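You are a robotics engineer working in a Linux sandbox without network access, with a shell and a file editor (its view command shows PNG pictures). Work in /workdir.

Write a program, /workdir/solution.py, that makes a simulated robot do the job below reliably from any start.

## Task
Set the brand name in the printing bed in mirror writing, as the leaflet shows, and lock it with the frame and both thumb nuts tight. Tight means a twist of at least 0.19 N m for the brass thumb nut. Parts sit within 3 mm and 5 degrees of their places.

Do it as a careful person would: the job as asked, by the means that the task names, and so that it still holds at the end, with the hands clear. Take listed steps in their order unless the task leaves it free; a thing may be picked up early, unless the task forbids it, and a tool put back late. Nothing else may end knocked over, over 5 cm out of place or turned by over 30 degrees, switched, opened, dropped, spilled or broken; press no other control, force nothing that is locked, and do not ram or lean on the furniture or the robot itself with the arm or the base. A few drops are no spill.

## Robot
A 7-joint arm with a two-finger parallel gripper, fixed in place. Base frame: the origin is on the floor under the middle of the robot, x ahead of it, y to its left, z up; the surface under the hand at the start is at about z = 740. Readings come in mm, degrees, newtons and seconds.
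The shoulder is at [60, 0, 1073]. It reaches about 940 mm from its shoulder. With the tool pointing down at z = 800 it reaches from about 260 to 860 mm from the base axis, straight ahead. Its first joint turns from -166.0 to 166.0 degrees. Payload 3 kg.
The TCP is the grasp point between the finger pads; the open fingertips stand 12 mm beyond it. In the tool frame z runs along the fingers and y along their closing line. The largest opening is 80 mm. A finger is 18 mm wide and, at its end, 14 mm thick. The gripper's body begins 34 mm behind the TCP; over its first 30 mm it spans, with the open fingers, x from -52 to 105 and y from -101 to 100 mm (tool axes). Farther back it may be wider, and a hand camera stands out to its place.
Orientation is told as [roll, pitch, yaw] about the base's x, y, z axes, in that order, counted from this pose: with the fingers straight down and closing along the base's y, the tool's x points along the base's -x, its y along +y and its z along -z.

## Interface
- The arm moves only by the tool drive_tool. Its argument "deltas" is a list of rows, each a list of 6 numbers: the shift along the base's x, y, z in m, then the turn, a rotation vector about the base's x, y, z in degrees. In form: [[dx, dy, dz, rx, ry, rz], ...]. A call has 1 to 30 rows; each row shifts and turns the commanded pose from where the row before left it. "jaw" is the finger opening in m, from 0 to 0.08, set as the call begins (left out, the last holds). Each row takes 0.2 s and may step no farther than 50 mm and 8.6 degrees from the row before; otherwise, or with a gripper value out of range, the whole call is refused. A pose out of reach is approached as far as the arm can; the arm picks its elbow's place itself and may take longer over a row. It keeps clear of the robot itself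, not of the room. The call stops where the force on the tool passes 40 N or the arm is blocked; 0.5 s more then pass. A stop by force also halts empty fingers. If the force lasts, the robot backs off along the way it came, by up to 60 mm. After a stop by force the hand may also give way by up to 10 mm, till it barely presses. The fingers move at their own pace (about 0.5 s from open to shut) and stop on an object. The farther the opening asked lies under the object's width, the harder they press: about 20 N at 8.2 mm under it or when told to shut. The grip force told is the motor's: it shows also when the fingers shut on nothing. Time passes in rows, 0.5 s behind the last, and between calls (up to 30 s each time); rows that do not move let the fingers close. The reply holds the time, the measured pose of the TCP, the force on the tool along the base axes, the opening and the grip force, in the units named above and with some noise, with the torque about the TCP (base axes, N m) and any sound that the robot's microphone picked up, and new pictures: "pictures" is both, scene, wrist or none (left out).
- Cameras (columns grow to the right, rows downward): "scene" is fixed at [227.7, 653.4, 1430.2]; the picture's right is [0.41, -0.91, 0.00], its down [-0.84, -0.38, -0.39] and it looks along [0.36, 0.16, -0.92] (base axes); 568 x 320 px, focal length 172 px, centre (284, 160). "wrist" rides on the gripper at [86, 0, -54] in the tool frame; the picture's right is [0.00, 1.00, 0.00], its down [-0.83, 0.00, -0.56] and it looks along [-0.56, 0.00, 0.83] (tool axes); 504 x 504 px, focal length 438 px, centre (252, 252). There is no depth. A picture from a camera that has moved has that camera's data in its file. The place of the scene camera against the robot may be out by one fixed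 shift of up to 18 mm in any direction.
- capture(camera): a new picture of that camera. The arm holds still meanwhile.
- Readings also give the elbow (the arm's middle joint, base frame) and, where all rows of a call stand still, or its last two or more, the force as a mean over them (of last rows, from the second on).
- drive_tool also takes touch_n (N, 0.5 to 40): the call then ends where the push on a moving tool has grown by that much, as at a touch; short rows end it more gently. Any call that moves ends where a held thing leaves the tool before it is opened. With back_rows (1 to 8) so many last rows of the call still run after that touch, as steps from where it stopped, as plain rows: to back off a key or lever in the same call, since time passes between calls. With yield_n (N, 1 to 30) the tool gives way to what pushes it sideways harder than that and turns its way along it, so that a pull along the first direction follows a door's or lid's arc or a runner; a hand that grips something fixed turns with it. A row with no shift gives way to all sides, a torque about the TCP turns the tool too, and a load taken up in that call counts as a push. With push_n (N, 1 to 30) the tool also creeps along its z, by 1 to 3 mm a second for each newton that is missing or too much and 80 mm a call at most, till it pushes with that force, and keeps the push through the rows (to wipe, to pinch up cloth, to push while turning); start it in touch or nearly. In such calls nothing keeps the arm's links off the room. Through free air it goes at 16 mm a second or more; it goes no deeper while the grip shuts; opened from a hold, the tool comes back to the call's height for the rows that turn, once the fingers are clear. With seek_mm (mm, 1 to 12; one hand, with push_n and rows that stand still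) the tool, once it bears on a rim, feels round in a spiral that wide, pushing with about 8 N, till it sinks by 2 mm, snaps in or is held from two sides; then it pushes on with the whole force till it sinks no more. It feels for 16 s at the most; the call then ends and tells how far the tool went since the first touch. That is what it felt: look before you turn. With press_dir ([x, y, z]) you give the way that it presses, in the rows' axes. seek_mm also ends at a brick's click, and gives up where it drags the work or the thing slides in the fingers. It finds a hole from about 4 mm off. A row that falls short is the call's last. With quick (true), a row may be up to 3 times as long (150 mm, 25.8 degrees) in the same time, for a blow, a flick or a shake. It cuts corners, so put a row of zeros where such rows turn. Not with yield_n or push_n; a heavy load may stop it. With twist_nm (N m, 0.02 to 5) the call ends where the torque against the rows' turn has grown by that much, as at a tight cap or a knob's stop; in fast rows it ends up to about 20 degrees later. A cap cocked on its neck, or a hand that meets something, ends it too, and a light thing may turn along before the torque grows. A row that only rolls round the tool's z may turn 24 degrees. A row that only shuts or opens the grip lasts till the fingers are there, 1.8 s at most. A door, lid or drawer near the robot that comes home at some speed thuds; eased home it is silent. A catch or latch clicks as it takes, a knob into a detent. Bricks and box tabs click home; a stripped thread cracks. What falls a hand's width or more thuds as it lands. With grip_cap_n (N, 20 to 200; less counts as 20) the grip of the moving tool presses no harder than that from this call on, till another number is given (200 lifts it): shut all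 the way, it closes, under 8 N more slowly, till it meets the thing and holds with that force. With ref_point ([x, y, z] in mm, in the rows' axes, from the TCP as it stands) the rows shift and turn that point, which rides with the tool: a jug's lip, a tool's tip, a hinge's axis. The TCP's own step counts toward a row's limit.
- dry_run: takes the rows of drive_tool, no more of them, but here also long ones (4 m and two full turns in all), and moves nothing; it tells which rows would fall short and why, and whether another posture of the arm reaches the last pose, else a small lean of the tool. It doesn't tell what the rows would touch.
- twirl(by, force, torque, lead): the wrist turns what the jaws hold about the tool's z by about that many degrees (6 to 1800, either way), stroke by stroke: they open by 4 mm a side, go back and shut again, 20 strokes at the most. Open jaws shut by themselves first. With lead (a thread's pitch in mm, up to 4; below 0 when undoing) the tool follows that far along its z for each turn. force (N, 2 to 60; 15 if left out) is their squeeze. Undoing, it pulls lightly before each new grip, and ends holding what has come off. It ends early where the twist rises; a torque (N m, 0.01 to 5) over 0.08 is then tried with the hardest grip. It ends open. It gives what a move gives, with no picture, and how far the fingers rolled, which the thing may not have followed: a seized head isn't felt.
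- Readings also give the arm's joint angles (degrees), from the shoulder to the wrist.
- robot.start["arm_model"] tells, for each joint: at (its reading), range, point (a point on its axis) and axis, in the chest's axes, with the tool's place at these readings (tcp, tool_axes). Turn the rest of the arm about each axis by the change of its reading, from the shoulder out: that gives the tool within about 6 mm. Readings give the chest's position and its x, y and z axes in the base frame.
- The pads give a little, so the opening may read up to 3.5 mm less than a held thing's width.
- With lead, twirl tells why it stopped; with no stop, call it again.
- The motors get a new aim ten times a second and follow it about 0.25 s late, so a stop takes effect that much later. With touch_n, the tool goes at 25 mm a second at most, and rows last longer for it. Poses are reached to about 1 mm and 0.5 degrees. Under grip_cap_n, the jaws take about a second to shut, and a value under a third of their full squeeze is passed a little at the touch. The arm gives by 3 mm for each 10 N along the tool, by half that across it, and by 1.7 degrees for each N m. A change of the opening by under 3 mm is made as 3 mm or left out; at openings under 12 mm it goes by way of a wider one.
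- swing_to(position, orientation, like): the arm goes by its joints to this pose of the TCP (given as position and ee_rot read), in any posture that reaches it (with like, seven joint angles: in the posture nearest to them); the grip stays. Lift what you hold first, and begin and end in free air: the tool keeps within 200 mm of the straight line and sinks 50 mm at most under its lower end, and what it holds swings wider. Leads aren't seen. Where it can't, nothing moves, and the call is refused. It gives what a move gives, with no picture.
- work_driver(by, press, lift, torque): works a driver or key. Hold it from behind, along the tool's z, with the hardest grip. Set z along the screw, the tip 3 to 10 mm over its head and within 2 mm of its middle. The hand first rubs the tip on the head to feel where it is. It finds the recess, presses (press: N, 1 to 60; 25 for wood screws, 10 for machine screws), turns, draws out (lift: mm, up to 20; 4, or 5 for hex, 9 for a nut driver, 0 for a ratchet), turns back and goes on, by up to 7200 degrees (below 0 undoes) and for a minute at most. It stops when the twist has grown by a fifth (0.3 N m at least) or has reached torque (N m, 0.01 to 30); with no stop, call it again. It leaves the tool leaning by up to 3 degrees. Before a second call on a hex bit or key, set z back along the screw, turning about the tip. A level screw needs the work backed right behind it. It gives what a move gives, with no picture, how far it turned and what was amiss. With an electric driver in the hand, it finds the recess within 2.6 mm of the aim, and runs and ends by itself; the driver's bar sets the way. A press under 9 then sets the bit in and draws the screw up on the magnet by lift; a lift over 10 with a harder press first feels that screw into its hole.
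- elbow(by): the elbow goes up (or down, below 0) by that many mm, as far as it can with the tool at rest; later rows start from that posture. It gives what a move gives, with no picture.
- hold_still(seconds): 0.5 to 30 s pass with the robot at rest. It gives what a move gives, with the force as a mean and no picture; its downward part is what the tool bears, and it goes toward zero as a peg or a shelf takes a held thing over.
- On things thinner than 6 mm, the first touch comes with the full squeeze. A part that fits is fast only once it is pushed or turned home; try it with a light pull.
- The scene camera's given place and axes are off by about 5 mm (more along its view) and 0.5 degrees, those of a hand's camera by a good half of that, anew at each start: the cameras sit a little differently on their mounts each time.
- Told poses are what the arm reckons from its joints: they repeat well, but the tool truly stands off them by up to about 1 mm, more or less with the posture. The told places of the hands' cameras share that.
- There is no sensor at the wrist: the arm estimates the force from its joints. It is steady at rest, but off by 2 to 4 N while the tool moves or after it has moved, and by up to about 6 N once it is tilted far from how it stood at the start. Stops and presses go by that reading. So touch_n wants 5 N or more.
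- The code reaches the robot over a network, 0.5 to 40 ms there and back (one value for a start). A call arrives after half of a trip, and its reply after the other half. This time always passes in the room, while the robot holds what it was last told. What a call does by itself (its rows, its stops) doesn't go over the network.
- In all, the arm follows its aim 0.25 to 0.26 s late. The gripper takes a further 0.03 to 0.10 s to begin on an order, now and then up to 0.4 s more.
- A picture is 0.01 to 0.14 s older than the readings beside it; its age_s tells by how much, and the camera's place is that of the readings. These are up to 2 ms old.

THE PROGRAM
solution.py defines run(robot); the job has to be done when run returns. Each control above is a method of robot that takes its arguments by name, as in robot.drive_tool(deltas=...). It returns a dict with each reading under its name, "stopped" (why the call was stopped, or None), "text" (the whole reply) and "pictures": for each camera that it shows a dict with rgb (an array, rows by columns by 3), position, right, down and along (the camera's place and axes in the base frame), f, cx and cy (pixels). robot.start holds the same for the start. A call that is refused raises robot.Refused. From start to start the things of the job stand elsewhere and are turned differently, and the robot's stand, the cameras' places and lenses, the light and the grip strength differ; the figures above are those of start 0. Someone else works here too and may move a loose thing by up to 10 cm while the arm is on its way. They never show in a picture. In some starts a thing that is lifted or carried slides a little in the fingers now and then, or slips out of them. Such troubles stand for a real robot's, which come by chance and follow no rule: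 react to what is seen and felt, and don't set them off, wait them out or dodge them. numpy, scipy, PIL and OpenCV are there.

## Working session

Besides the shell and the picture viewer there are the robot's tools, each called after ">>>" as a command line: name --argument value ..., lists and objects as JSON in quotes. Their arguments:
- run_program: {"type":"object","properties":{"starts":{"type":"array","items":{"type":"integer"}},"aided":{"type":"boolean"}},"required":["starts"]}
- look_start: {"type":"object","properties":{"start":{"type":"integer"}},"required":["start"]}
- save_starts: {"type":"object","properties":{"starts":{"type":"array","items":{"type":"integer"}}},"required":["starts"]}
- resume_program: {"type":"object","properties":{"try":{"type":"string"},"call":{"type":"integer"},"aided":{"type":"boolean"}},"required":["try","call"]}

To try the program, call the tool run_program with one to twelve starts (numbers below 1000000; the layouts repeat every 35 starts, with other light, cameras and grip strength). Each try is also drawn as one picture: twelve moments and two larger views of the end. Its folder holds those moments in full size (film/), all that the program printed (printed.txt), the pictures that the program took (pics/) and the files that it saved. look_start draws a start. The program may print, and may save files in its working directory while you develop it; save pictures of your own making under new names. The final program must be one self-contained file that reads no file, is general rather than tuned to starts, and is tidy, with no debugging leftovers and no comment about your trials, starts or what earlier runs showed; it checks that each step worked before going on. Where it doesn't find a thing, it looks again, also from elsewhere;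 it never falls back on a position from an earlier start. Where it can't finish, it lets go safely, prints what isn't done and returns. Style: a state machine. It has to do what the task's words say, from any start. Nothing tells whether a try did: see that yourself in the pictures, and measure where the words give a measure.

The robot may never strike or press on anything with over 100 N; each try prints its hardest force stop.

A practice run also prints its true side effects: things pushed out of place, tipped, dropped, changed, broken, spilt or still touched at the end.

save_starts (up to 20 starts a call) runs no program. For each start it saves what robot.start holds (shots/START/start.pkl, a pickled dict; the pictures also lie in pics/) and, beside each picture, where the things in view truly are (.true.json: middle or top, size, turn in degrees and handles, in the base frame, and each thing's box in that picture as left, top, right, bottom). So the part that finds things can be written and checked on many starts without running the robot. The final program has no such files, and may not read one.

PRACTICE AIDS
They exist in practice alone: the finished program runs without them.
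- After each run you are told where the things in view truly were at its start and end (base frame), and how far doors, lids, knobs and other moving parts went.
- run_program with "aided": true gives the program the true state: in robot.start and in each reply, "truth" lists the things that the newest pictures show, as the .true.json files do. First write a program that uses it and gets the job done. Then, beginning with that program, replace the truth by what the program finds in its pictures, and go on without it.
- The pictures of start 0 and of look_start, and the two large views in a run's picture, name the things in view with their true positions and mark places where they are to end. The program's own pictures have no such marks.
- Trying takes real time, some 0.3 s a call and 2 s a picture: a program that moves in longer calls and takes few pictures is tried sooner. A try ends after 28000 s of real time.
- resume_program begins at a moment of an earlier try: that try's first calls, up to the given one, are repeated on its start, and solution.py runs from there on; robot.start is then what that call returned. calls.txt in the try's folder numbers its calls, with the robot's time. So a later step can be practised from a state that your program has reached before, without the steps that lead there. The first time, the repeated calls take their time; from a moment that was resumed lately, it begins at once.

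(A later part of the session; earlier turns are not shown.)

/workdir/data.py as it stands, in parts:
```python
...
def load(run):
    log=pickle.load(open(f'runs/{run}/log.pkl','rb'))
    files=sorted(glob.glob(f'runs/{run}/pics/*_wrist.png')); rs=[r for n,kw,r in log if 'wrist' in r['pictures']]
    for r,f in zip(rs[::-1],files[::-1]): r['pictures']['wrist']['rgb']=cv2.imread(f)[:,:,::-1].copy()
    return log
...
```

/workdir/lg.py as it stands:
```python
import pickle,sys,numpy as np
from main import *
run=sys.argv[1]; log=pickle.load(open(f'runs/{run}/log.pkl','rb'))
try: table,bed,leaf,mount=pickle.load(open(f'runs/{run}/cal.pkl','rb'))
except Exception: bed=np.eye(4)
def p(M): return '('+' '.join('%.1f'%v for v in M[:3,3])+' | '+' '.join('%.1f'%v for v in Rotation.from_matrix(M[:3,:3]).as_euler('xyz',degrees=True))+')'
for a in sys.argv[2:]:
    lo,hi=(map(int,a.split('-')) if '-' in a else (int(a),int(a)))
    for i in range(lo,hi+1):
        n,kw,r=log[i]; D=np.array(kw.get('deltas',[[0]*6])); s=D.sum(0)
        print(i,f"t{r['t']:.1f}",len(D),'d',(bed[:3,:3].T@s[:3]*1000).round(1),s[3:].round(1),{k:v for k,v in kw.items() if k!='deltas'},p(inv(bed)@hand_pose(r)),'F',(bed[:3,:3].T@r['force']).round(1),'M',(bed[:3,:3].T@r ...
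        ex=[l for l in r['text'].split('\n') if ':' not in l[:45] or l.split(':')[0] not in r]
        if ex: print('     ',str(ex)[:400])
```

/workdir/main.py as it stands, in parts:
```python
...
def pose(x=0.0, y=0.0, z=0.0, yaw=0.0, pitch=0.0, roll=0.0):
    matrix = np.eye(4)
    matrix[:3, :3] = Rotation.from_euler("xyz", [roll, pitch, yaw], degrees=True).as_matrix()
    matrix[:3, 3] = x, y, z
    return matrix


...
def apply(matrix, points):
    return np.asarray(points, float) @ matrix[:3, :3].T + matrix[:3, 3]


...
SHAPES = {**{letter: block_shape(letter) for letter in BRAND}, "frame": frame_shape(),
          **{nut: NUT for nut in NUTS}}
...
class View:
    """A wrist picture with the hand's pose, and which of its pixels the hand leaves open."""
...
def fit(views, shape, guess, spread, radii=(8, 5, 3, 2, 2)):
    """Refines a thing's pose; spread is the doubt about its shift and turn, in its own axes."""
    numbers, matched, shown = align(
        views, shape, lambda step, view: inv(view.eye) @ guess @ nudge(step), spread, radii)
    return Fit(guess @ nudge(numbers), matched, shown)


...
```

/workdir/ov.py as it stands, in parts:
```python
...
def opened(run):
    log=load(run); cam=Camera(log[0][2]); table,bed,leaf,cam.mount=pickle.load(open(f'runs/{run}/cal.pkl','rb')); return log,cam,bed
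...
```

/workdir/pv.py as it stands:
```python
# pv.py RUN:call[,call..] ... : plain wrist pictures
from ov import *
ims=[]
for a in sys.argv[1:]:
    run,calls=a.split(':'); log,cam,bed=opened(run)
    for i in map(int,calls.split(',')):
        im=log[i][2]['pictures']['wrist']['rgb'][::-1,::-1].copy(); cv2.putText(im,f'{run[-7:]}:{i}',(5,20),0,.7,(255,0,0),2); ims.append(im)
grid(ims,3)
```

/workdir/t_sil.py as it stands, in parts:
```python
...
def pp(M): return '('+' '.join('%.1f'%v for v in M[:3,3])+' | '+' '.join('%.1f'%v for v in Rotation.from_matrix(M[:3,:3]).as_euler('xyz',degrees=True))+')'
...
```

```bash
cd /workdir; for r in 0 4 6 8 9 19 22 27 30 32 33 34; do echo "=== $r"; grep -E '!!|silhouette|SEARCH|SURVEY|FIND_BED|NO |jiggle|stop: [^t]|stop: th' runs/022_start$r/say.txt | cut -c1-190| head -34; done
```

```text
=== 0
[0] FIND_BED  t=0
[13] SURVEY  t=31
[409]     jiggle
=== 4
[0] FIND_BED  t=0
[13] SURVEY  t=32
[185] SEARCH frame t=407
=== 6
[0] FIND_BED  t=0
[15] SURVEY  t=38
[181] SEARCH frame t=374
[231]     jiggle
[394]     jiggle
=== 8
[0] FIND_BED  t=0
[13] SURVEY  t=32
[168] SEARCH frame t=387
[325]     seated frame NO (-3.1 -2.6 0.0 | 0.0 0.0 -0.3) m0.55
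[326]     seated frame NO (-2.5 -2.2 0.0 | 0.0 0.0 -2.0) m0.48
[327]     seated frame NO (-4.2 3.0 0.0 | 0.0 0.0 -0.0) m0.48
[327] SEARCH frame t=596
[331]   !! Setback the part 'frame' is out of place under a later one
[334] SEARCH frame t=618
[338]   !! Setback the part 'frame' is out of place under a later one
[341] SEARCH frame t=640
[345]   !! Setback the part 'frame' is out of place under a later one
[348] SEARCH frame t=663
[352]   !! Setback the part 'frame' is out of place under a later one
[355] SEARCH frame t=685
[359]   !! Setback the part 'frame' is out of place under a later one
[362] SEARCH frame t=707
[366]   !! Setback the part 'frame' is out of place under a later one
[369] SEARCH frame t=728
[373]   !! Setback the part 'frame' is out of place under a later one
[376] SEARCH frame t=750
[380]   !! Setback the part 'frame' is out of place under a later one
[383] SEARCH frame t=771
[387]   !! Setback the part 'frame' is out of place under a later one
[390] SEARCH frame t=793
[394]   !! Setback the part 'frame' is out of place under a later one
[397] SEARCH frame t=815
[401]   !! Setback the part 'frame' is out of place under a later one
[404] SEARCH frame t=837
[408]   !! Setback the part 'frame' is out of place under a later one
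[411] SEARCH frame t=859
[415]   !! Setback the part 'frame' is out of place under a later one
[418] SEARCH frame t=881
[422]   !! Setback the part 'frame' is out of place under a later one
=== 9
[0] FIND_BED  t=0
[13] SURVEY  t=31
[46]     jiggle
[73]   !! Setback the part 'R' wasn't gripped
[76] SEARCH R t=179
[176] SEARCH frame t=399
[375]     seated frame NO (-3.1 -2.7 0.0 | 0.0 0.0 -0.0) m0.62
[376]     seated frame NO (-2.4 0.0 0.0 | 0.0 0.0 -2.8) m0.45
[377]     seated frame NO (-4.1 2.2 0.0 | 0.0 0.0 0.1) m0.39
[377] SEARCH frame t=650
[381]   !! Setback the part 'frame' is out of place under a later one
[384] SEARCH frame t=671
[585]     seated frame NO (3.1 -2.4 0.0 | 0.0 0.0 -0.0) m0.59
[586]     seated frame NO (-2.4 -4.0 -0.0 | 0.0 0.0 0.2) m0.41
[587]     seated frame NO (-4.1 2.7 0.0 | 0.0 0.0 0.3) m0.42
[587] SEARCH frame t=941
[591]   !! Setback the part 'frame' is out of place under a later one
[594] SEARCH frame t=963
=== 19
[0] FIND_BED  t=0
[14] SURVEY  t=34
[56]   !! Setback the part 'A' isn't where it was
[59] SEARCH A t=152
[214] SEARCH frame t=470
[368]     seated frame NO (-3.1 -2.0 -0.0 | 0.0 0.0 0.3) m0.60
[369]     seated frame NO (-2.7 -4.8 -0.0 | 0.0 0.0 -0.3) m0.58
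[370]     seated frame NO (-4.2 2.9 0.0 | 0.0 0.0 0.1) m0.43
[370] SEARCH frame t=685
[374]   !! Setback the part 'frame' is out of place under a later one
[377] SEARCH frame t=706
[528]     seated frame NO (2.9 -2.1 0.0 | 0.0 0.0 0.5) m0.65
[529]     seated frame NO (-2.7 -4.8 -0.0 | 0.0 0.0 -0.2) m0.58
[530]     seated frame NO (-4.1 3.0 0.0 | 0.0 0.0 0.1) m0.42
[530] SEARCH frame t=913
[534]   !! Setback the part 'frame' is out of place under a later one
[537] SEARCH frame t=936
=== 22
[0] FIND_BED  t=0
[14] SURVEY  t=34
[165] SEARCH frame t=356
=== 27
[0] FIND_BED  t=0
[14] SURVEY  t=33
[46]   !! Setback the part 'A' isn't where it was
[49] SEARCH A t=112
[75]     stop: stopped in row 8: the held thing left the tool; the commanded pose is now the measured one [619.8, 201.5, 821.6] [0.2, 0.0, -1.9] 0.0 
[75]   !! Setback the arm was stopped on its way
[78] SEARCH R t=190
[195] SEARCH frame t=441
[225]     stop: stopped in row 4: the held thing left the tool; the commanded pose is now the measured one [589.6, 220.0, 810.6] [0.7, -0.2, -2.3] 0.0 
[225]   !! Setback the part 'frame' wasn't lifted
[228] SEARCH frame t=513
[325]     stop: stopped in row 16: the force on the tool passed its limit at 40 N (the readings are from after the stop); the  [569.4, 260.7, 752.5] [0.8, -0.9, -1.1] 53.3 
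=== 30
[0] FIND_BED  t=0
[13] SURVEY  t=32
[27]   !! Setback the hand met something over the part 'M'
[30] SEARCH M t=83
[177] SEARCH frame t=400
[382]     seated frame NO (-3.0 -2.7 0.0 | 0.0 0.0 0.0) m0.59
[383]     seated frame NO (-2.4 1.9 0.0 | 0.0 0.0 -1.7) m0.40
[384]     seated frame NO (-4.2 2.0 0.0 | 0.0 0.0 0.0) m0.36
[384] SEARCH frame t=669
[388]   !! Setback the part 'frame' is out of place under a later one
[391] SEARCH frame t=691
[549]     seated frame NO (3.1 -2.6 0.0 | 0.0 0.0 0.3) m0.69
[550]     seated frame NO (-2.1 1.3 0.0 | 0.0 0.0 -2.0) m0.39
[551]     seated frame NO (-4.1 2.1 0.0 | 0.0 0.0 -0.0) m0.37
[551] SEARCH frame t=906
[555]   !! Setback the part 'frame' is out of place under a later one
[558] SEARCH frame t=928
[562]   !! Setback the part 'frame' is out of place under a later one
[565] SEARCH frame t=950
=== 32
[0] FIND_BED  t=0
[13] SURVEY  t=33
[29]     stop: stopped in row 5: the held thing left the tool; the commanded pose is now the measured one [154.0, 677.0, 823.1] [0.1, -1.6, 1.2] 0.0 
[29]   !! Setback the part 'M' wasn't lifted
[32] SEARCH M t=83
[36]     silhouette 4 like 0.59 tilt 89
[133]     jiggle
[135]     jiggle
[137]     jiggle
[139]   !! Setback the part 'I' didn't go into its seat
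[146]     jiggle
[148]     jiggle
[150]     jiggle
[152]   !! Setback the part 'I' didn't go into its seat
[224] SEARCH frame t=488
[231]   !! Setback the part 'first nut' isn't where it was
[234] SEARCH first nut t=521
[237]     seated frame NO (3.2 -2.5 0.0 | 0.0 0.0 -0.1) m0.52
[238]     seated frame NO (3.8 -4.9 -0.0 | 0.0 0.0 0.2) m0.48
[239]     seated frame NO (1.3 2.9 0.0 | 0.0 0.0 -0.2) m0.46
[239] SEARCH frame t=537
[275]   !! Setback the part 'first nut' isn't where it was
[278] SEARCH first nut t=636
=== 33
[0] FIND_BED  t=0
[14] SURVEY  t=34
[181] SEARCH frame t=384
[337]     seated frame NO (-3.1 -1.9 -0.0 | 0.0 0.0 -0.0) m0.67
[338]     seated frame NO (-2.8 5.8 0.0 | 0.0 0.0 0.0) m0.69
[339]     seated frame NO (-4.2 2.2 0.0 | 0.0 0.0 -0.0) m0.39
[339] SEARCH frame t=603
[343]   !! Setback the part 'frame' is out of place under a later one
[346] SEARCH frame t=626
[354]     stop: stopped in row 15: the force on the tool passed its limit at 40 N (the readings are from after the stop); the  [501.9, 365.5, 754.4] [-0.4, 0.8, 2.5] 36.7 
[362]     seated frame NO (-3.1 -1.9 -0.0 | 0.0 0.0 0.0) m0.64
[363]     seated frame NO (-2.6 5.7 0.0 | 0.0 0.0 0.0) m0.72
[364]     seated frame NO (-4.3 2.2 0.0 | 0.0 0.0 0.1) m0.40
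[364] SEARCH frame t=677
[368]   !! Setback the part 'frame' is out of place under a later one
[371] SEARCH frame t=698
[522]     seated frame NO (3.0 -2.1 -0.0 | 0.0 0.0 0.0) m0.69
[523]     seated frame NO (-2.5 5.8 0.0 | 0.0 0.0 0.0) m0.75
[524]     seated frame NO (-4.1 2.1 0.0 | 0.0 0.0 0.0) m0.38
[524] SEARCH frame t=908
[528]   !! Setback the part 'frame' is out of place under a later one
[531] SEARCH frame t=931
=== 34
[0] FIND_BED  t=0
[13] SURVEY  t=33
[30]     stop: stopped in row 5: the held thing left the tool; the commanded pose is now the measured one [57.6, 513.6, 823.8] [-0.2, -0.2, 1.6] 0.0 
[30]   !! Setback the part 'M' wasn't lifted
[33] SEARCH M t=86
[43]   !! Setback the part 'M' wasn't gripped
[46] SEARCH M t=126
[217] SEARCH frame t=486
[232]     jiggle
[234]     jiggle
[240]     seated frame NO (0.8 0.3 0.0 | 0.0 0.0 0.0) m0.37
[241]     seated frame NO (0.5 2.8 0.0 | 0.0 0.0 0.0) m0.54
[242]     seated frame NO (-0.9 0.3 0.0 | 0.0 0.0 0.1) m0.46
[242] SEARCH frame t=550
[271] FIND_BED first nut t=618
[274]     seated O NO (-1.4 -2.3 0.0 | 0.0 0.0 0.3) m0.70
[274]     seated frame NO (-3.4 0.7 0.0 | 0.0 0.0 -0.2) m0.43
[275]     seated O NO (-2.3 -3.1 0.0 | 0.0 0.0 1.0) m0.83
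[275]     seated frame NO (-3.4 2.7 0.0 | 0.0 0.0 -0.1) m0.57
[276]     seated frame NO (-2.3 0.9 0.0 | 0.0 0.0 -0.1) m0.41
[276] SEARCH frame t=629
[365]     stop: stopped in row 9: the force on the tool passed its limit at 40 N (the readings are from after the stop); the c [345.8, 366.9, 782.4] [-2.0, 0.5, 1.0] 24.0 
```

```bash
cd /workdir; grep -n -E "INSPECT frame|seated frame" runs/022_start{0,4,6,22,32,34}/say.txt | cut -c1-150; python3 pv.py 022_start32:237,238,239 022_start34:240,241 022_start19:368
```

```text
runs/022_start0/say.txt:113:[199] INSPECT frame t=413
runs/022_start0/say.txt:114:[200]     seated frame ok (-0.7 0.3 0.0 | 0.0 0.0 0.1) m0.88
runs/022_start4/say.txt:127:[199] INSPECT frame t=448
runs/022_start4/say.txt:137:[220] INSPECT frame t=484
runs/022_start4/say.txt:138:[221]     seated frame ok (-0.5 0.2 0.0 | 0.0 0.0 -0.1) m0.96
runs/022_start6/say.txt:111:[195] INSPECT frame t=416
runs/022_start6/say.txt:121:[213] INSPECT frame t=453
runs/022_start6/say.txt:122:[214]     seated frame ok (0.4 0.4 -0.0 | 0.0 0.0 -0.1) m0.96
runs/022_start22/say.txt:112:[182] INSPECT frame t=400
runs/022_start22/say.txt:113:[183]     seated frame ok (-0.3 -0.2 -0.0 | 0.0 0.0 0.2) m0.97
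runs/022_start32/say.txt:144:[228]     seated frame ok (-1.3 -0.3 0.0 | 0.0 0.0 0.1) m0.62
runs/022_start32/say.txt:153:[237]     seated frame NO (3.2 -2.5 0.0 | 0.0 0.0 -0.1) m0.52
runs/022_start32/say.txt:154:[238]     seated frame NO (3.8 -4.9 -0.0 | 0.0 0.0 0.2) m0.48
runs/022_start32/say.txt:155:[239]     seated frame NO (1.3 2.9 0.0 | 0.0 0.0 -0.2) m0.46
runs/022_start32/say.txt:163:[253] INSPECT frame t=581
runs/022_start32/say.txt:173:[271] INSPECT frame t=618
runs/022_start32/say.txt:174:[272]     seated frame ok (-0.3 0.3 -0.0 | 0.0 0.0 -0.1) m0.97
runs/022_start34/say.txt:133:[239] INSPECT frame t=540
runs/022_start34/say.txt:134:[240]     seated frame NO (0.8 0.3 0.0 | 0.0 0.0 0.0) m0.37
runs/022_start34/say.txt:135:[241]     seated frame NO (0.5 2.8 0.0 | 0.0 0.0 0.0) m0.54
runs/022_start34/say.txt:136:[242]     seated frame NO (-0.9 0.3 0.0 | 0.0 0.0 0.1) m0.46
runs/022_start34/say.txt:138:[246]     seated frame ok (-0.3 -0.3 0.0 | 0.0 0.0 0.0) m0.65
runs/022_start34/say.txt:155:[274]     seated frame NO (-3.4 0.7 0.0 | 0.0 0.0 -0.2) m0.43
runs/022_start34/say.txt:158:[275]     seated frame NO (-3.4 2.7 0.0 | 0.0 0.0 -0.1) m0.57
runs/022_start34/say.txt:159:[276]     seated frame NO (-2.3 0.9 0.0 | 0.0 0.0 -0.1) m0.41
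runs/022_start34/say.txt:161:[280]     seated frame ok (-0.8 -0.7 -0.0 | 0.0 0.0 0.2) m0.86
```

View /workdir/v/a.png

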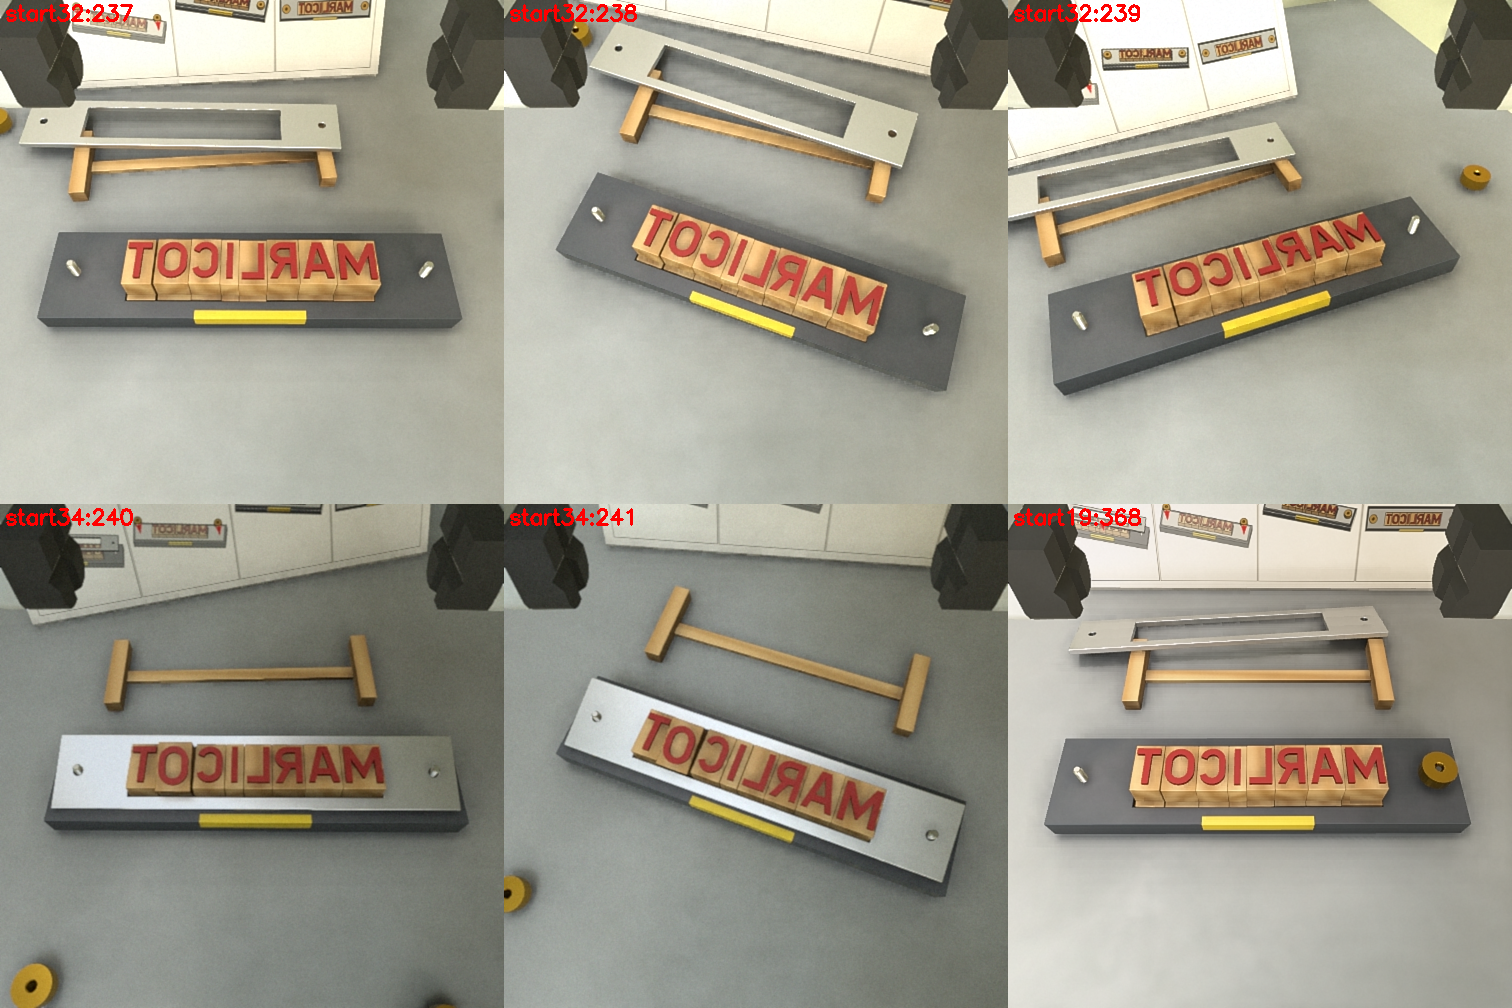

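```bash
cd /workdir; sed -n '118,200p' runs/022_start34/say.txt | cut -c1-210; python3 lg.py 022_start34 226-239 | cut -c1-220
```

```text
[213]     stop: touch [230.5, 488.1, 782.1] [0.8, 0.8, 2.3] 35.0 
[216] INSPECT T t=482
[217]     seated T ok (0.1 0.1 -0.0 | 0.0 0.0 0.2) m0.86
[217] SEARCH frame t=486
[221]     at (-11.4 94.7 13.8 | 0.5 -0.0 -173.7) grasp (16.0 -0.0 13.0 | 0.0 0.0 180.0) (56.0, 68.0, 4, True) cost 0 TRUE ([-11.3, 94.3, 15.8], -174, 0) ([-14.1, 111.3, 6.8], 2, 0)
[221] PICK frame t=504
[226]     held (16.4 -0.3 -8.5 | -0.3 -0.2 180.0) change (0.5 -0.3 0.6 | 0.3 0.3 -0.0) m0.86 s0.50
[226]     width 55.5 force 31.9 [-1.8, 1.0, -2.2]
[226] SET frame t=515
[227]     held (17.0 -0.4 -14.4 | 0.1 1.9 179.3) change (0.3 0.1 -6.5 | -0.4 -2.0 -0.7) m0.89 s0.52
[232]     stop: touch [300.1, 418.3, 789.8] [2.3, -1.0, 2.1] 55.2 
[232]     jiggle
[234]     stop: touch [300.5, 418.2, 785.6] [-0.5, 0.5, -1.3] 55.2 
[234]     jiggle
[236]     stop: touch [300.1, 418.6, 783.4] [0.0, -0.5, 2.1] 55.2 
[239] INSPECT frame t=540
[240]     seated frame NO (0.8 0.3 0.0 | 0.0 0.0 0.0) m0.37
[241]     seated frame NO (0.5 2.8 0.0 | 0.0 0.0 0.0) m0.54
[242]     seated frame NO (-0.9 0.3 0.0 | 0.0 0.0 0.1) m0.46
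[242] SEARCH frame t=550
[246]     seated frame ok (-0.3 -0.3 0.0 | 0.0 0.0 0.0) m0.65
[246] LOCATE first nut t=568
[248]     at (-137.4 -141.1 0.1 | 0.0 0.0 45.0) grasp (0.0 0.0 14.0 | 0.0 0.0 -120.0) (25.0, 37.0, 0, True) cost 0 TRUE ([-137.3, -140.6, 6.8], -160, 0) ([115.1, -161.0, 6.8], 40, 0)
[248] PICK first nut t=578
[253]     held (0.9 -0.2 -12.8 | -0.7 -0.1 90.0) change (0.3 -0.3 0.1 | 0.1 -0.8 -0.0) m0.94 s1.00
[253]     width 24.2 force 31.9 [1.1, 1.2, 1.0]
[253] SET first nut t=588
[254]     held (1.3 -0.3 -13.2 | -0.4 -0.1 90.0) change (0.5 -0.1 -0.4 | -0.0 0.3 0.0) m0.91 s1.00
[254]     bed change (-0.3 0.3 0.0 | 0.0 0.0 0.0) m0.79 s0.26
[258]     stop: touch [380.3, 338.0, 786.3] [0.4, -0.9, 2.0] 24.2 
[258] TIGHTEN first nut t=598
[263]     stroke False [24.2, 24.2, 24.0, 24.0, 24.0] [0.08, 0.09, 0.0, -0.03, -0.08] [-0.3, -3.8, 1.9] [380.4, 337.2, 786.0] 31.7
[269]     stop: touch [376.3, 335.1, 785.2] [-0.2, -0.5, -0.3] 37.0 
[270] INSPECT first nut t=612
[271] FIND_BED first nut t=618
[273] INSPECT first nut t=621
[274]     seated O NO (-1.4 -2.3 0.0 | 0.0 0.0 0.3) m0.70
[274]     seated frame NO (-3.4 0.7 0.0 | 0.0 0.0 -0.2) m0.43
[274]     seated first nut ok (0.1 -0.0 5.4 | 0.0 0.0 -0.0) m1.00
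[275]     seated O NO (-2.3 -3.1 0.0 | 0.0 0.0 1.0) m0.83
[275]     seated frame NO (-3.4 2.7 0.0 | 0.0 0.0 -0.1) m0.57
[276]     seated frame NO (-2.3 0.9 0.0 | 0.0 0.0 -0.1) m0.41
[276] SEARCH frame t=629
[280]     seated frame ok (-0.8 -0.7 -0.0 | 0.0 0.0 0.2) m0.86
[280] TIGHTEN first nut t=647
[287]     stroke False [24.2, 24.2, 24.2, 24.2, 24.2] [0.14, 0.14, 0.16, 0.04, 0.14] [2.6, -0.3, 1.4] [345.5, 365.9, 783.1] 32.0
[295]     stroke False [24.2, 24.2, 24.2, 24.2, 24.2] [0.03, 0.03, 0.1, 0.04, -0.01] [-1.4, -0.1, 4.3] [344.4, 366.7, 782.8] 31.8
[303]     stroke False [24.0, 24.0, 24.0, 24.0, 24.0] [-0.02, -0.01, 0.02, -0.15, -0.08] [-2.5, 1.9, 1.0] [344.4, 366.3, 783.0] 31.5
[311]     stroke False [24.0, 24.0, 23.8, 23.8, 23.8] [0.09, 0.08, -0.09, -0.07, -0.07] [-5.0, -0.8, 2.5] [344.1, 366.6, 782.6] 32.3
[319]     stroke False [24.2, 24.2, 24.2, 24.2, 24.2] [0.11, 0.11, -0.1, 0.02, 0.03] [0.8, 1.8, 1.5] [344.9, 366.3, 783.2] 32.3
[327]     stroke False [23.8, 23.8, 23.8, 23.8, 23.8] [0.04, 0.06, -0.13, -0.17, -0.1] [1.0, -0.4, 2.6] [344.7, 366.1, 782.5] 31.9
[335]     stroke False [24.0, 24.0, 24.0, 24.0, 24.0] [-0.03, -0.02, -0.12, 0.04, 0.01] [-3.8, -3.6, 1.0] [344.2, 366.5, 782.9] 31.9
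[343]     stroke False [24.0, 24.0, 24.0, 24.0, 24.0] [-0.09, -0.06, 0.09, -0.08, 0.01] [2.3, -3.2, 1.8] [344.9, 366.1, 782.3] 31.9
[351]     stroke False [23.8, 23.8, 23.8, 23.8, 23.8] [-0.05, -0.02, -0.02, 0.17, 0.16] [0.4, -3.2, 3.4] [344.7, 365.9, 783.4] 32.4
[359]     stroke True [24.2, 24.2, 24.2, 23.8, 23.8] [0.03, 0.04, 0.12, -0.05, 0.35] [0.4, -4.0, 3.6] [345.1, 365.6, 783.0] 31.8
[365]     stop: stopped in row 9: the force on the tool passed its limit at 40 N (the readings are from after the stop); the c [345.8, 366.9, 782.4] [-2.0, 0.5, 1.0] 24.0 
[367]     stroke True [23.8, 23.8, 24.0, 24.2, 23.8] [-0.24, -0.17, 0.07, 0.27, 0.11] [-1.4, -1.1, 0.8] [346.5, 366.4, 782.7] 31.7
[375]     stroke True [24.0, 24.0, 24.2, 24.2, 23.8] [-0.04, -0.1, 0.17, 0.12, 0.06] [0.2, -2.9, 3.4] [345.2, 365.2, 782.5] 32.3
[414]     twist 0.08 0.15 0.31 0.34 0.22 0.16 0.11 0.10 0.31 0.29 0.28 0.23 31.5
[417] INSPECT first nut t=815
[418]     seated first nut ok (-0.0 -0.2 0.4 | 0.0 0.0 -0.0) m0.97
[418] LOCATE second nut t=819
[419]     at (159.9 -154.4 0.2 | 0.0 0.0 44.7) grasp (0.0 0.0 14.0 | 0.0 0.0 60.0) (25.0, 37.0, 0, True) cost 0 TRUE ([130.0, 0.3, 33.9], 14, 0) ([159.7, -154.7, 6.9], 40, 0)
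[419] PICK second nut t=822
[424]     held (0.4 -0.3 -13.2 | 0.6 -0.0 -90.0) change (0.5 -0.3 0.4 | -0.0 -0.6 -0.0) m0.96 s1.00
[424]     width 24.2 force 31.8 [-0.1, 0.3, -0.8]
[424] SET second nut t=832
[425]     held (1.1 -0.3 -13.7 | 0.3 0.0 -90.0) change (0.7 -0.0 -0.5 | 0.0 0.4 -0.0) m0.89 s1.00
[425]     bed change (-0.6 0.1 0.0 | 0.0 0.0 -0.1) m0.77 s0.24
[435]     stop: touch [158.8, 548.8, 786.7] [-0.4, -0.7, 3.3] 24.2 
[435] TIGHTEN second nut t=845
[440]     stroke False [24.2, 24.2, 24.2, 24.2, 24.2] [-0.1, -0.11, 0.08, 0.02, 0.02] [2.3, -1.5, 2.2] [159.9, 548.7, 786.2] 31.5
[448]     stroke False [24.0, 24.0, 24.0, 24.0, 24.0] [0.06, 0.06, 0.15, -0.1, -0.07] [1.7, 2.2, 0.3] [159.6, 548.5, 782.7] 32.1
[456]     stroke False [24.2, 24.2, 24.2, 24.2, 24.2] [-0.08, -0.09, 0.06, -0.02, -0.05] [2.4, -5.5, 5.4] [158.5, 548.0, 782.6] 32.0
[464]     stroke False [24.0, 24.0, 23.8, 23.8, 23.8] [-0.08, -0.08, -0.11, -0.05, -0.15] [-2.1, -3.4, 2.3] [158.3, 547.8, 783.2] 31.8
[472]     stroke False [24.0, 24.0, 24.0, 24.0, 24.0] [-0.11, -0.1, -0.08, 0.02, 0.03] [-4.2, -0.9, 1.6] [158.8, 548.1, 782.9] 32.2
[480]     stroke False [24.2, 24.2, 24.2, 24.2, 24.2] [0.03, 0.02, 0.02, -0.08, 0.06] [0.4, -6.6, 2.7] [158.3, 548.0, 782.8] 32.3
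[488]     stroke False [24.0, 24.0, 23.8, 23.8, 23.8] [0.01, 0.01, -0.06, 0.01, 0.01] [-4.1, -3.7, 0.5] [159.2, 548.4, 782.5] 32.2
[496]     stroke False [23.8, 23.8, 23.8, 23.8, 23.8] [-0.09, -0.1, -0.01, 0.04, 0.08] [-0.8, -0.1, 1.3] [159.3, 548.4, 783.1] 32.0
[504]     stroke False [24.0, 24.0, 24.0, 24.0, 24.0] [-0.02, 0.0, 0.04, 0.0, -0.03] [-0.9, -4.1, 1.7] [158.8, 548.4, 782.9] 31.7
[512]     stroke False [24.0, 24.0, 24.0, 24.0, 23.8] [-0.01, -0.02, 0.11, 0.06, 0.23] [2.6, -2.5, 5.6] [159.5, 548.8, 783.4] 32.2
[520]     stroke True [23.8, 23.8, 23.8, 23.8, 24.2] [-0.01, -0.14, 0.03, 0.27, 0.26] [0.1, 0.4, 2.6] [159.3, 548.8, 782.6] 31.9
[528]     stroke True [24.0, 24.0, 24.0, 23.8, 24.2] [-0.06, 0.12, 0.12, 0.35, 0.28] [-1.4, 1.7, 1.8] [159.1, 548.8, 782.5] 32.2
226 t515.3 4 d [ 0.   0.  43.7] [-0.  0. -0.] {'pictures': 'wrist'} (18.7 99.3 66.0 | -0.2 0.0 6.2) F [-2.  -0.6 -2.2] M [ 0.18 -0.35 -0.12] w 55.5  
227 t521.8 29 d [ 43.  -93.4  -3.8] [ 0.000e+00 -1.000e-01  1.737e+02] {'pictures': 'wrist'} (60.2 6.1 61.4 | -0.5 -0.5 179.7) F [ 0.1  1.6 -0.6] M [-0.18  0.07  0.02] w 55.5  
228 t523.4 1 d [ 0.8  0.1 -0.9] [-1.9 -1.2  0.8] {'touch_n': 7.0} (61.2 6.2 60.8 | -0.1 1.9 -179.5) F [-0.1  1.2 -0.8] M [-0.16 -0.05  0.  ] w 55.5  
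229 t524.2 1 d [0.3 0.  0.1] [-0.1  0.1  0. ] {} (61.3 6.2 60.8 | -0.1 1.9 -179.5) F [ 0.   1.3 -0.8] M [-0.16 -0.04 -0.01] w 55.5  
230 t524.9 1 d [0.2 0.  0.1] [-0.1  0.1  0. ] {} (61.3 6.2 60.8 | -0.1 1.9 -179.5) F [ 0.   1.3 -0.8] M [-0.16 -0.03 -0.01] w 55.5  
231 t525.6 1 d [0.2 0.  0.1] [-0.1  0.1  0. ] {} (61.6 6.5 61.1 | 0.4 1.9 -179.5) F [ 0.6  1.  -1.1] M [-0.14 -0.06 -0.05] w 55.5  
232 t527.2 7 d [  0.    0.  -26.5] [0. 0. 0.] {'touch_n': 7.0} (62.0 6.3 49.7 | 0.5 1.8 -179.4) F [2.3 0.9 2.1] M [-0.16  0.11 -0.01] w 55.2 STOP 
233 t531.1 17 d [-0. -0. -0.] [ 0. -0.  0.] {'push_n': 6.0} (62.2 6.7 45.9 | 0.2 1.7 -179.5) F [ 2.8 -0.4  3. ] M [-0.05 -0.13  0.  ] w 55.2  
234 t532.1 3 d [  0.    0.  -11.3] [0. 0. 0.] {'touch_n': 7.0} (62.3 6.5 45.5 | 0.4 1.6 -179.6) F [-0.7  0.  -1.3] M [-0.18 -0.19 -0.1 ] w 55.2 STOP 
235 t536.1 17 d [0. 0. 0.] [0. 0. 0.] {'push_n': 6.0} (61.9 6.5 43.1 | 0.1 1.6 -179.4) F [ 1.7 -0.3  5. ] M [-0.15  0.08 -0.16] w 55.2  
236 t537.1 3 d [ 0.   0.  -8.5] [ 0. -0. -0.] {'touch_n': 7.0} (61.8 6.5 43.3 | 0.2 1.6 -179.4) F [ 0.4 -0.4  2.1] M [-0.17  0.23 -0.23] w 55.2 STOP 
237 t538.1 1 d [0. 0. 0.] [0. 0. 0.] {'jaw': 0.068} (61.6 6.6 41.9 | 0.2 1.6 -179.4) F [-0.1  1.4  0.7] M [-0.25  0.11 -0.12] w 68.2  
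238 t539.2 3 d [-0.3  0.  12. ] [ 0. -0. -0.] {'touch_n': 10.0} (61.8 6.5 54.1 | 0.2 1.6 -179.4) F [1.  0.7 0.4] M [-0.06 -0.04 -0.23] w 68.2  
239 t540.4 3 d [-1.6  0.2 58. ] [-0. -0. -0.] {} (60.1 6.0 112.2 | 0.2 1.5 -179.4) F [1.3 0.9 1.1] M [-0.05  0.01 -0.1 ] w 68.2  
```

```bash
cd /workdir; sed -n '/SEARCH frame/,$p' runs/022_start27/say.txt | cut -c1-230 | head -70
```

```text
[195] SEARCH frame t=441
[196]     at (-146.4 132.1 12.2 | -1.8 -4.8 9.6) grasp (119.1 -5.2 15.4 | 0.0 -20.0 90.0) (53.8, 65.8, 7, False) cost 30 TRUE ([-146.4, 132.7, 14.9], -170, 5) ([-8.3, 114.0, 6.9], -3, 0)
[196] PICK frame t=444
[201]     width 53.6 force 37.7 [2.3, -0.2, -1.8]
[201] SHIFT frame t=454
[203]     stop: touch [586.0, 222.0, 754.4] [1.6, 0.0, -1.2] 53.6 
[206]     to (-140.0 -120.0 0.1 | 0.0 0.0 -0.0) TRUE ([-140.8, -121.3, 1.9], -180, 0) ([-8.3, 114.0, 6.9], -3, 0)
[206] INSPECT frame t=466
[207] LOCATE frame t=469
[208]     at (-141.4 -121.2 -0.3 | -2.0 0.1 0.5) grasp (-119.1 0.0 13.0 | 0.0 0.0 90.0) (53.8, 65.8, 7, False) cost 21 TRUE ([-141.2, -121.5, 1.9], -180, 0) ([-8.4, 113.6, 6.9], -3, 0)
[208] PICK frame t=471
[211]     stop: touch [588.0, 459.8, 752.4] [1.0, -2.5, -0.9] 65.5 
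[213]     width 53.3 force 36.3 [0.2, -0.1, -2.7]
[213] SHIFT frame t=482
[215]     stop: touch [590.0, 460.0, 752.2] [0.6, -0.2, 0.2] 53.3 
[218]     to (-140.0 -120.0 0.1 | 0.0 0.0 -0.0) TRUE ([-140.2, -120.5, 1.9], -180, 0)
[218] INSPECT frame t=492
[219] LOCATE frame t=496
[220]     at (-140.0 -120.3 -0.6 | -2.0 0.1 0.0) grasp (119.1 0.0 13.0 | 0.0 0.0 90.0) (53.8, 65.8, 7, False) cost 21 TRUE ([-140.0, -120.5, 1.9], -180, 0) ([-8.1, 113.5, 6.9], -3, 0)
[220] PICK frame t=498
[223]     stop: touch [589.5, 220.1, 752.3] [-0.4, 0.1, 0.1] 65.9 
[225]     stop: stopped in row 4: the held thing left the tool; the commanded pose is now the measured one [589.6, 220.0, 810.6] [0.7, -0.2, -2.3] 0.0 
[225]   !! Setback the part 'frame' wasn't lifted
[225] RECOVER frame t=509
[228] SEARCH frame t=513
[232]     at (-134.3 -121.1 0.3 | -1.3 -0.0 -0.5) TRUE ([-134.0, -120.5, 1.9], -180, 0) ([-8.1, 113.5, 6.9], -3, 0)
[232] INSPECT frame t=531
[233] LOCATE frame t=534
[234]     at (-134.4 -120.8 -0.5 | -2.1 0.0 -0.4) grasp (119.1 0.0 13.0 | 0.0 0.0 90.0) (53.8, 65.8, 7, False) cost 21 TRUE ([-134.3, -120.3, 1.9], 180, 0) ([-8.3, 113.7, 6.9], -3, 0)
[234] PICK frame t=537
[237]     stop: touch [587.3, 215.4, 752.2] [-0.4, -0.6, -0.9] 65.5 
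[239]     width 53.3 force 37.0 [1.1, 0.2, -4.1]
[239] SHIFT frame t=548
[241]     stop: touch [569.3, 220.8, 752.3] [-0.3, -1.1, -0.3] 53.3 
[244]     to (-140.0 -140.0 0.1 | 0.0 0.0 -0.0) TRUE ([-140.3, -140.3, 1.9], 180, 0) ([-8.3, 113.7, 6.9], -3, 0)
[244] INSPECT frame t=558
[245] LOCATE frame t=560
[246]     at (-140.0 -140.1 -0.4 | -1.9 0.1 0.5) grasp (-119.1 0.0 13.0 | 0.0 0.0 90.0) (53.8, 65.8, 7, False) cost 21 TRUE ([-140.1, -140.3, 1.9], -180, 0) ([-8.4, 113.8, 6.9], -3, 0)
[246] PICK frame t=563
[249]     stop: touch [566.7, 459.0, 752.4] [-0.3, -0.5, 0.7] 65.9 
[251]     width 53.3 force 36.2 [1.2, -1.4, -2.1]
[251] SHIFT frame t=574
[253]     stop: touch [568.8, 459.8, 752.0] [-1.1, -0.5, -0.3] 53.3 
[256]     to (-140.0 -140.0 0.1 | 0.0 0.0 0.0) TRUE ([-141.1, -139.3, 1.9], -180, 0)
[256] INSPECT frame t=584
[257] LOCATE frame t=587
[258]     at (-141.5 -138.8 -0.4 | -1.9 0.1 -0.0) grasp (119.1 0.0 13.0 | 0.0 0.0 90.0) (53.8, 65.8, 7, False) cost 21 TRUE ([-141.4, -139.3, 1.9], -180, 0) ([-8.5, 113.7, 6.9], -3, 0)
[258] PICK frame t=590
[261]     stop: touch [570.6, 221.8, 752.5] [0.1, -1.1, 0.4] 65.9 
[263]     width 53.3 force 36.7 [0.2, 1.1, -3.5]
[263] SHIFT frame t=600
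[265]     stop: touch [569.6, 240.4, 752.3] [1.0, 0.0, -0.4] 53.3 
[268]     to (-160.0 -140.0 0.1 | 0.0 0.0 0.0) TRUE ([-159.4, -139.3, 1.9], -180, 0) ([-8.5, 113.7, 6.9], -3, 0)
[268] INSPECT frame t=610
[269] LOCATE frame t=613
[270]     at (-159.7 -139.4 -0.5 | -1.9 0.1 -0.0) grasp (-119.1 0.0 13.0 | 0.0 0.0 90.0) (53.8, 65.8, 7, False) cost 21 TRUE ([-159.2, -139.1, 1.9], -180, 0) ([-8.3, 114.0, 6.9], -3, 0)
[270] PICK frame t=616
[273]     stop: touch [569.4, 477.9, 752.3] [-1.1, -0.8, 1.7] 65.9 
[275]     width 53.3 force 36.9 [0.6, -1.3, -2.3]
[275] SHIFT frame t=626
[277]     stop: touch [569.7, 479.7, 752.1] [-0.4, 0.0, -1.8] 53.3 
[280]     to (-160.0 -140.0 0.1 | 0.0 0.0 -0.0) TRUE ([-160.2, -140.1, 1.9], -180, 0)
[280] INSPECT frame t=636
[281] LOCATE frame t=640
[282]     at (-160.2 -140.5 -0.5 | -1.9 0.1 0.2) grasp (119.1 0.0 13.0 | 0.0 0.0 90.0) (53.8, 65.8, 7, False) cost 21 TRUE ([-160.2, -140.6, 1.9], -180, 0) ([-8.5, 113.6, 6.9], -3, 0)
[282] PICK frame t=642
[285]     stop: touch [568.9, 240.5, 752.3] [0.8, 0.5, -0.8] 65.9 
[287]     width 53.3 force 36.7 [1.5, -0.4, -1.2]
[287] SHIFT frame t=653
[289]     stop: touch [589.2, 241.4, 752.5] [2.0, -0.8, -1.0] 53.3 
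```

```bash
cd /workdir
python3 - <<'EOF'
from ov import *
from t_sil import pp
run='022_start34'; log,cam,bed=opened(run)
S=pickle.load(open(f'runs/{run}/states.pkl','rb')); sv=pickle.loads(S[242,'search'])[2]; b=sv['bed']
V=[View(log[i][2],cam) for i in (240,241,242)]
for z in (22.5,27,32):
    f=fit(V,SHAPES['frame'],b@pose(z=z),(2,2,5,2,2,1)); print(pp(inv(b)@f.pose),f.matched)
for i in (217,227,240,254):
    print(i,[(t['name'][:9],np.round(apply(inv(b),t['centre']),1).tolist(),t['yaw'],t.get('tilt')) for t in log[i][2].get('truth',[])])
EOF
python3 lg.py 022_start34 258-270 | cut -c1-200;python3 lg.py 022_start34 363-366 | cut -c1-200; python3 ov.py 022_start34 226 227
```

```text
(-0.3 0.3 27.7 | 10.8 0.1 0.0) 0.8780120481927711
(-0.3 0.3 27.7 | 10.8 0.1 0.0) 0.8780120481927711
(-0.3 0.3 27.7 | 10.8 0.1 0.0) 0.8772590361445783
217 [('letter m ', [76.1, 0.9, 27.8], -45.0, 0), ('letter a ', [47.8, -0.5, 27.8], -45.0, 0), ('letter r ', [23.8, -0.5, 27.8], -45.0, 0), ('letter l ', [2.6, -0.5, 27.8], -45.0, 0), ('letter i ', [-14.4, -0.5, 27.8], 135.0, 0), ('letter c ', [-32.1, 0.2, 27.8], -45.0, 0), ('letter o ', [-56.1, 0.1, 27.8], 135.0, 0), ('letter t ', [-79.4, -0.6, 27.8], -46.0, 0), ('locking f', [-11.6, 94.2, 15.8], 141.0, 0), ('brass thu', [-137.3, -140.6, 6.8], 155.0, 0), ('brass thu', [115.1, -161.0, 6.8], -5.0, 0), ('printing ', [-0.2, -0.5, 18.8], -45.0, 0), ('frame res', [-14.5, 111.2, 6.8], -43.0, 0), ('leaflet', [-42.2, 321.2, 132.8], -30.0, 0)]
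227 [('letter m ', [76.1, 0.9, 27.8], -45.0, 0), ('letter a ', [47.8, -0.5, 27.8], -45.0, 0), ('letter r ', [23.8, -0.5, 27.8], -45.0, 0), ('letter l ', [1.9, -1.2, 27.8], -45.0, 0), ('letter i ', [-14.4, -0.5, 27.8], 135.0, 0), ('letter c ', [-33.5, 0.2, 27.8], -45.0, 0), ('letter o ', [-57.5, 0.1, 32.8], 135.0, 14), ('letter t ', [-80.1, 0.1, 27.8], -45.0, 0), ('locking f', [-2.4, 0.2, 48.8], -46.0, 2), ('brass thu', [-137.3, -140.6, 6.8], 155.0, 0), ('brass thu', [115.1, -161.0, 6.8], -5.0, 0), ('printing ', [-0.2, -0.5, 18.8], -45.0, 0), ('frame res', [-14.5, 112.6, 6.8], -43.0, 0), ('leaflet', [-42.2, 321.2, 132.8], -30.0, 0)]
240 [('letter m ', [76.1, -0.5, 27.8], -45.0, 0), ('letter a ', [47.8, -0.5, 27.8], -45.0, 0), ('letter r ', [23.8, -0.5, 27.8], -45.0, 0), ('letter l ', [2.6, -0.5, 27.8], -45.0, 0), ('letter i ', [-14.4, -0.5, 27.8], 135.0, 0), ('letter c ', [-32.8, -0.6, 27.8], -45.0, 0), ('letter o ', [-57.5, 0.1, 32.8], 135.0, 14), ('letter t ', [-80.9, -0.6, 27.8], -45.0, 0), ('locking f', [-0.2, -0.5, 29.8], -45.0, 11), ('brass thu', [-137.3, -140.6, 6.8], 155.0, 0), ('brass thu', [115.1, -161.0, 6.8], -5.0, 0), ('printing ', [-0.2, -0.5, 18.8], -45.0, 0), ('frame res', [-14.5, 112.6, 6.8], -43.0, 0), ('leaflet', [-42.2, 321.2, 132.8], -30.0, 0)]
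254 [('letter m ', [76.1, -0.5, 27.8], -45.0, 0), ('letter a ', [47.8, -0.5, 27.8], -45.0, 0), ('letter r ', [23.8, -0.5, 27.8], -45.0, 0), ('letter l ', [2.6, -0.5, 27.8], -45.0, 0), ('letter i ', [-14.4, -0.5, 27.8], 135.0, 0), ('letter c ', [-32.8, -0.6, 27.8], -45.0, 0), ('letter o ', [-57.5, 0.1, 32.8], 135.0, 14), ('letter t ', [-80.9, -0.6, 27.8], -45.0, 0), ('locking f', [-0.2, -0.5, 29.8], -45.0, 11), ('brass thu', [130.6, -1.1, 61.8], 1.0, 1), ('brass thu', [115.1, -161.0, 6.8], -5.0, 0), ('printing ', [-0.2, -0.5, 18.8], -45.0, 0), ('frame res', [-14.5, 112.6, 6.8], -43.0, 0), ('leaflet', [-42.2, 321.2, 132.8], -30.0, 0)]
258 t598.5 5 d [  0.    0.  -16.6] [ 0. -0. -0.] {'touch_n': 7.0} (175.5 5.8 46.2 | 0.1 0.2 129.8) F [ 0.9 -0.4  2. ] M [ 0.16 -0.07  0.08] w 24.2 STOP 
259 t599.3 1 d [0. 0. 0.] [0. 0. 0.] {'jaw': 0.0, 'grip_cap_n': 30.0} (175.5 5.8 46.2 | 0.1 0.2 129.8) F [ 0.8 -0.1  1.9] M [ 0.13 -0.08  0.08] w 24.2  
260 t600.0 1 d [ 0.   0.  -0.7] [ 0.  0. -0.] {} (175.5 5.8 46.2 | 0.1 0.2 129.8) F [ 0.9 -0.1  1.7] M [ 0.14 -0.07  0.09] w 24.2  
261 t601.8 6 d [0. 0. 0.] [  -0.3   -0.4 -123.4] {} (176.1 5.5 45.9 | -0.1 0.2 6.7) F [ 4.7  0.5 -0.4] M [-0.04 -0.04  0.  ] w 24.0  
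262 t602.5 1 d [0. 0. 0.] [ -0.  -0. -10.] {} (176.2 5.4 45.9 | -0.1 0.2 -3.3) F [ 2.4 -0.7 -0.4] M [ 0.06 -0.12 -0.03] w 24.0  
263 t603.2 1 d [0. 0. 0.] [ -0.   0. -10.] {} (176.1 5.3 45.9 | -0.1 0.2 -13.6) F [ 2.5 -2.9  1.9] M [ 0.2  -0.   -0.08] w 24.0  
264 t604.2 1 d [0. 0. 0.] [0. 0. 0.] {'jaw': 0.037} (174.8 5.3 45.9 | 0.0 0.2 -13.6) F [-0.4 -1.4  2.8] M [ 0.15  0.01 -0.11] w 37.2  
265 t606.9 11 d [0. 0. 0.] [  0.6  -0.5 241.4] {} (180.8 8.3 45.4 | 0.0 0.2 -132.5) F [11.1  6.9 -2.9] M [ 0.05 -0.48 -0.37] w 36.2  
266 t607.7 1 d [-5.4 -2.2 -1.8] [-0.   0.2  0. ] {} (177.7 6.7 45.2 | -0.2 0.3 -133.1) F [15.4  5.2  2.3] M [ 0.24 -0.41 -0.45] w 35.8  
267 t608.6 1 d [0. 0. 0.] [0. 0. 0.] {'jaw': 0.0, 'grip_cap_n': 30.0} (169.9 3.4 44.2 | -0.2 -0.4 -132.1) F [-0.7  0.9 -0.4] M [-0.   -0.11  0.08] w 0.0  
268 t609.6 1 d [0. 0. 0.] [0. 0. 0.] {'jaw': 0.037} (175.0 1.2 42.2 | 0.3 -0.5 -132.5) F [12.  -4.3  0.1] M [-0.13 -0.4  -0.04] w 35.0  
269 t610.8 4 d [ 0.   0.1 12. ] [-0. -0.  0.] {'touch_n': 10.0} (174.7 0.9 45.1 | 0.6 -0.4 -132.6) F [ 0.2 -0.5 -0.3] M [0.06 0.02 0.  ] w 37.0 STOP 
270 t612.0 3 d [-0.2  0.7 58. ] [0. 0. 0.] {} (175.0 1.3 102.7 | 0.6 -0.3 -132.6) F [-2.1  0.6  0. ] M [-0.04 -0.29 -0.22] w 37.0  
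363 t755.1 1 d [0. 0. 0.] [0. 0. 0.] {'jaw': 0.0, 'grip_cap_n': 30.0} (131.3 1.5 43.5 | 0.1 -0.2 -110.5) F [ 0.7 -2.3  1.8] M [ 0.08 -0.4  -0.24] w 23.8  
364 t755.9 1 d [ 0.   0.  -0.7] [ 0. -0. -0.] {} (131.3 1.5 43.5 | 0.1 -0.2 -110.5) F [ 0.2 -1.9  4.3] M [ 0.03 -0.25 -0.17] w 23.8  
365 t758.2 9 d [0. 0. 0.] [-2.00e-01 -5.00e-01 -2.01e+02] {} (130.6 2.0 42.3 | 0.1 0.0 83.4) F [-1.8 -1.1  1. ] M [-0.04 -0.17  0.07] w 24.0 STOP 
366 t759.0 1 d [0. 0. 0.] [ -0.   0. -10.] {} (131.0 2.1 42.4 | 0.1 -0.1 73.3) F [-0.4 -1.   0.8] M [ 0.12 -0.19  0.27] w 24.2  
```

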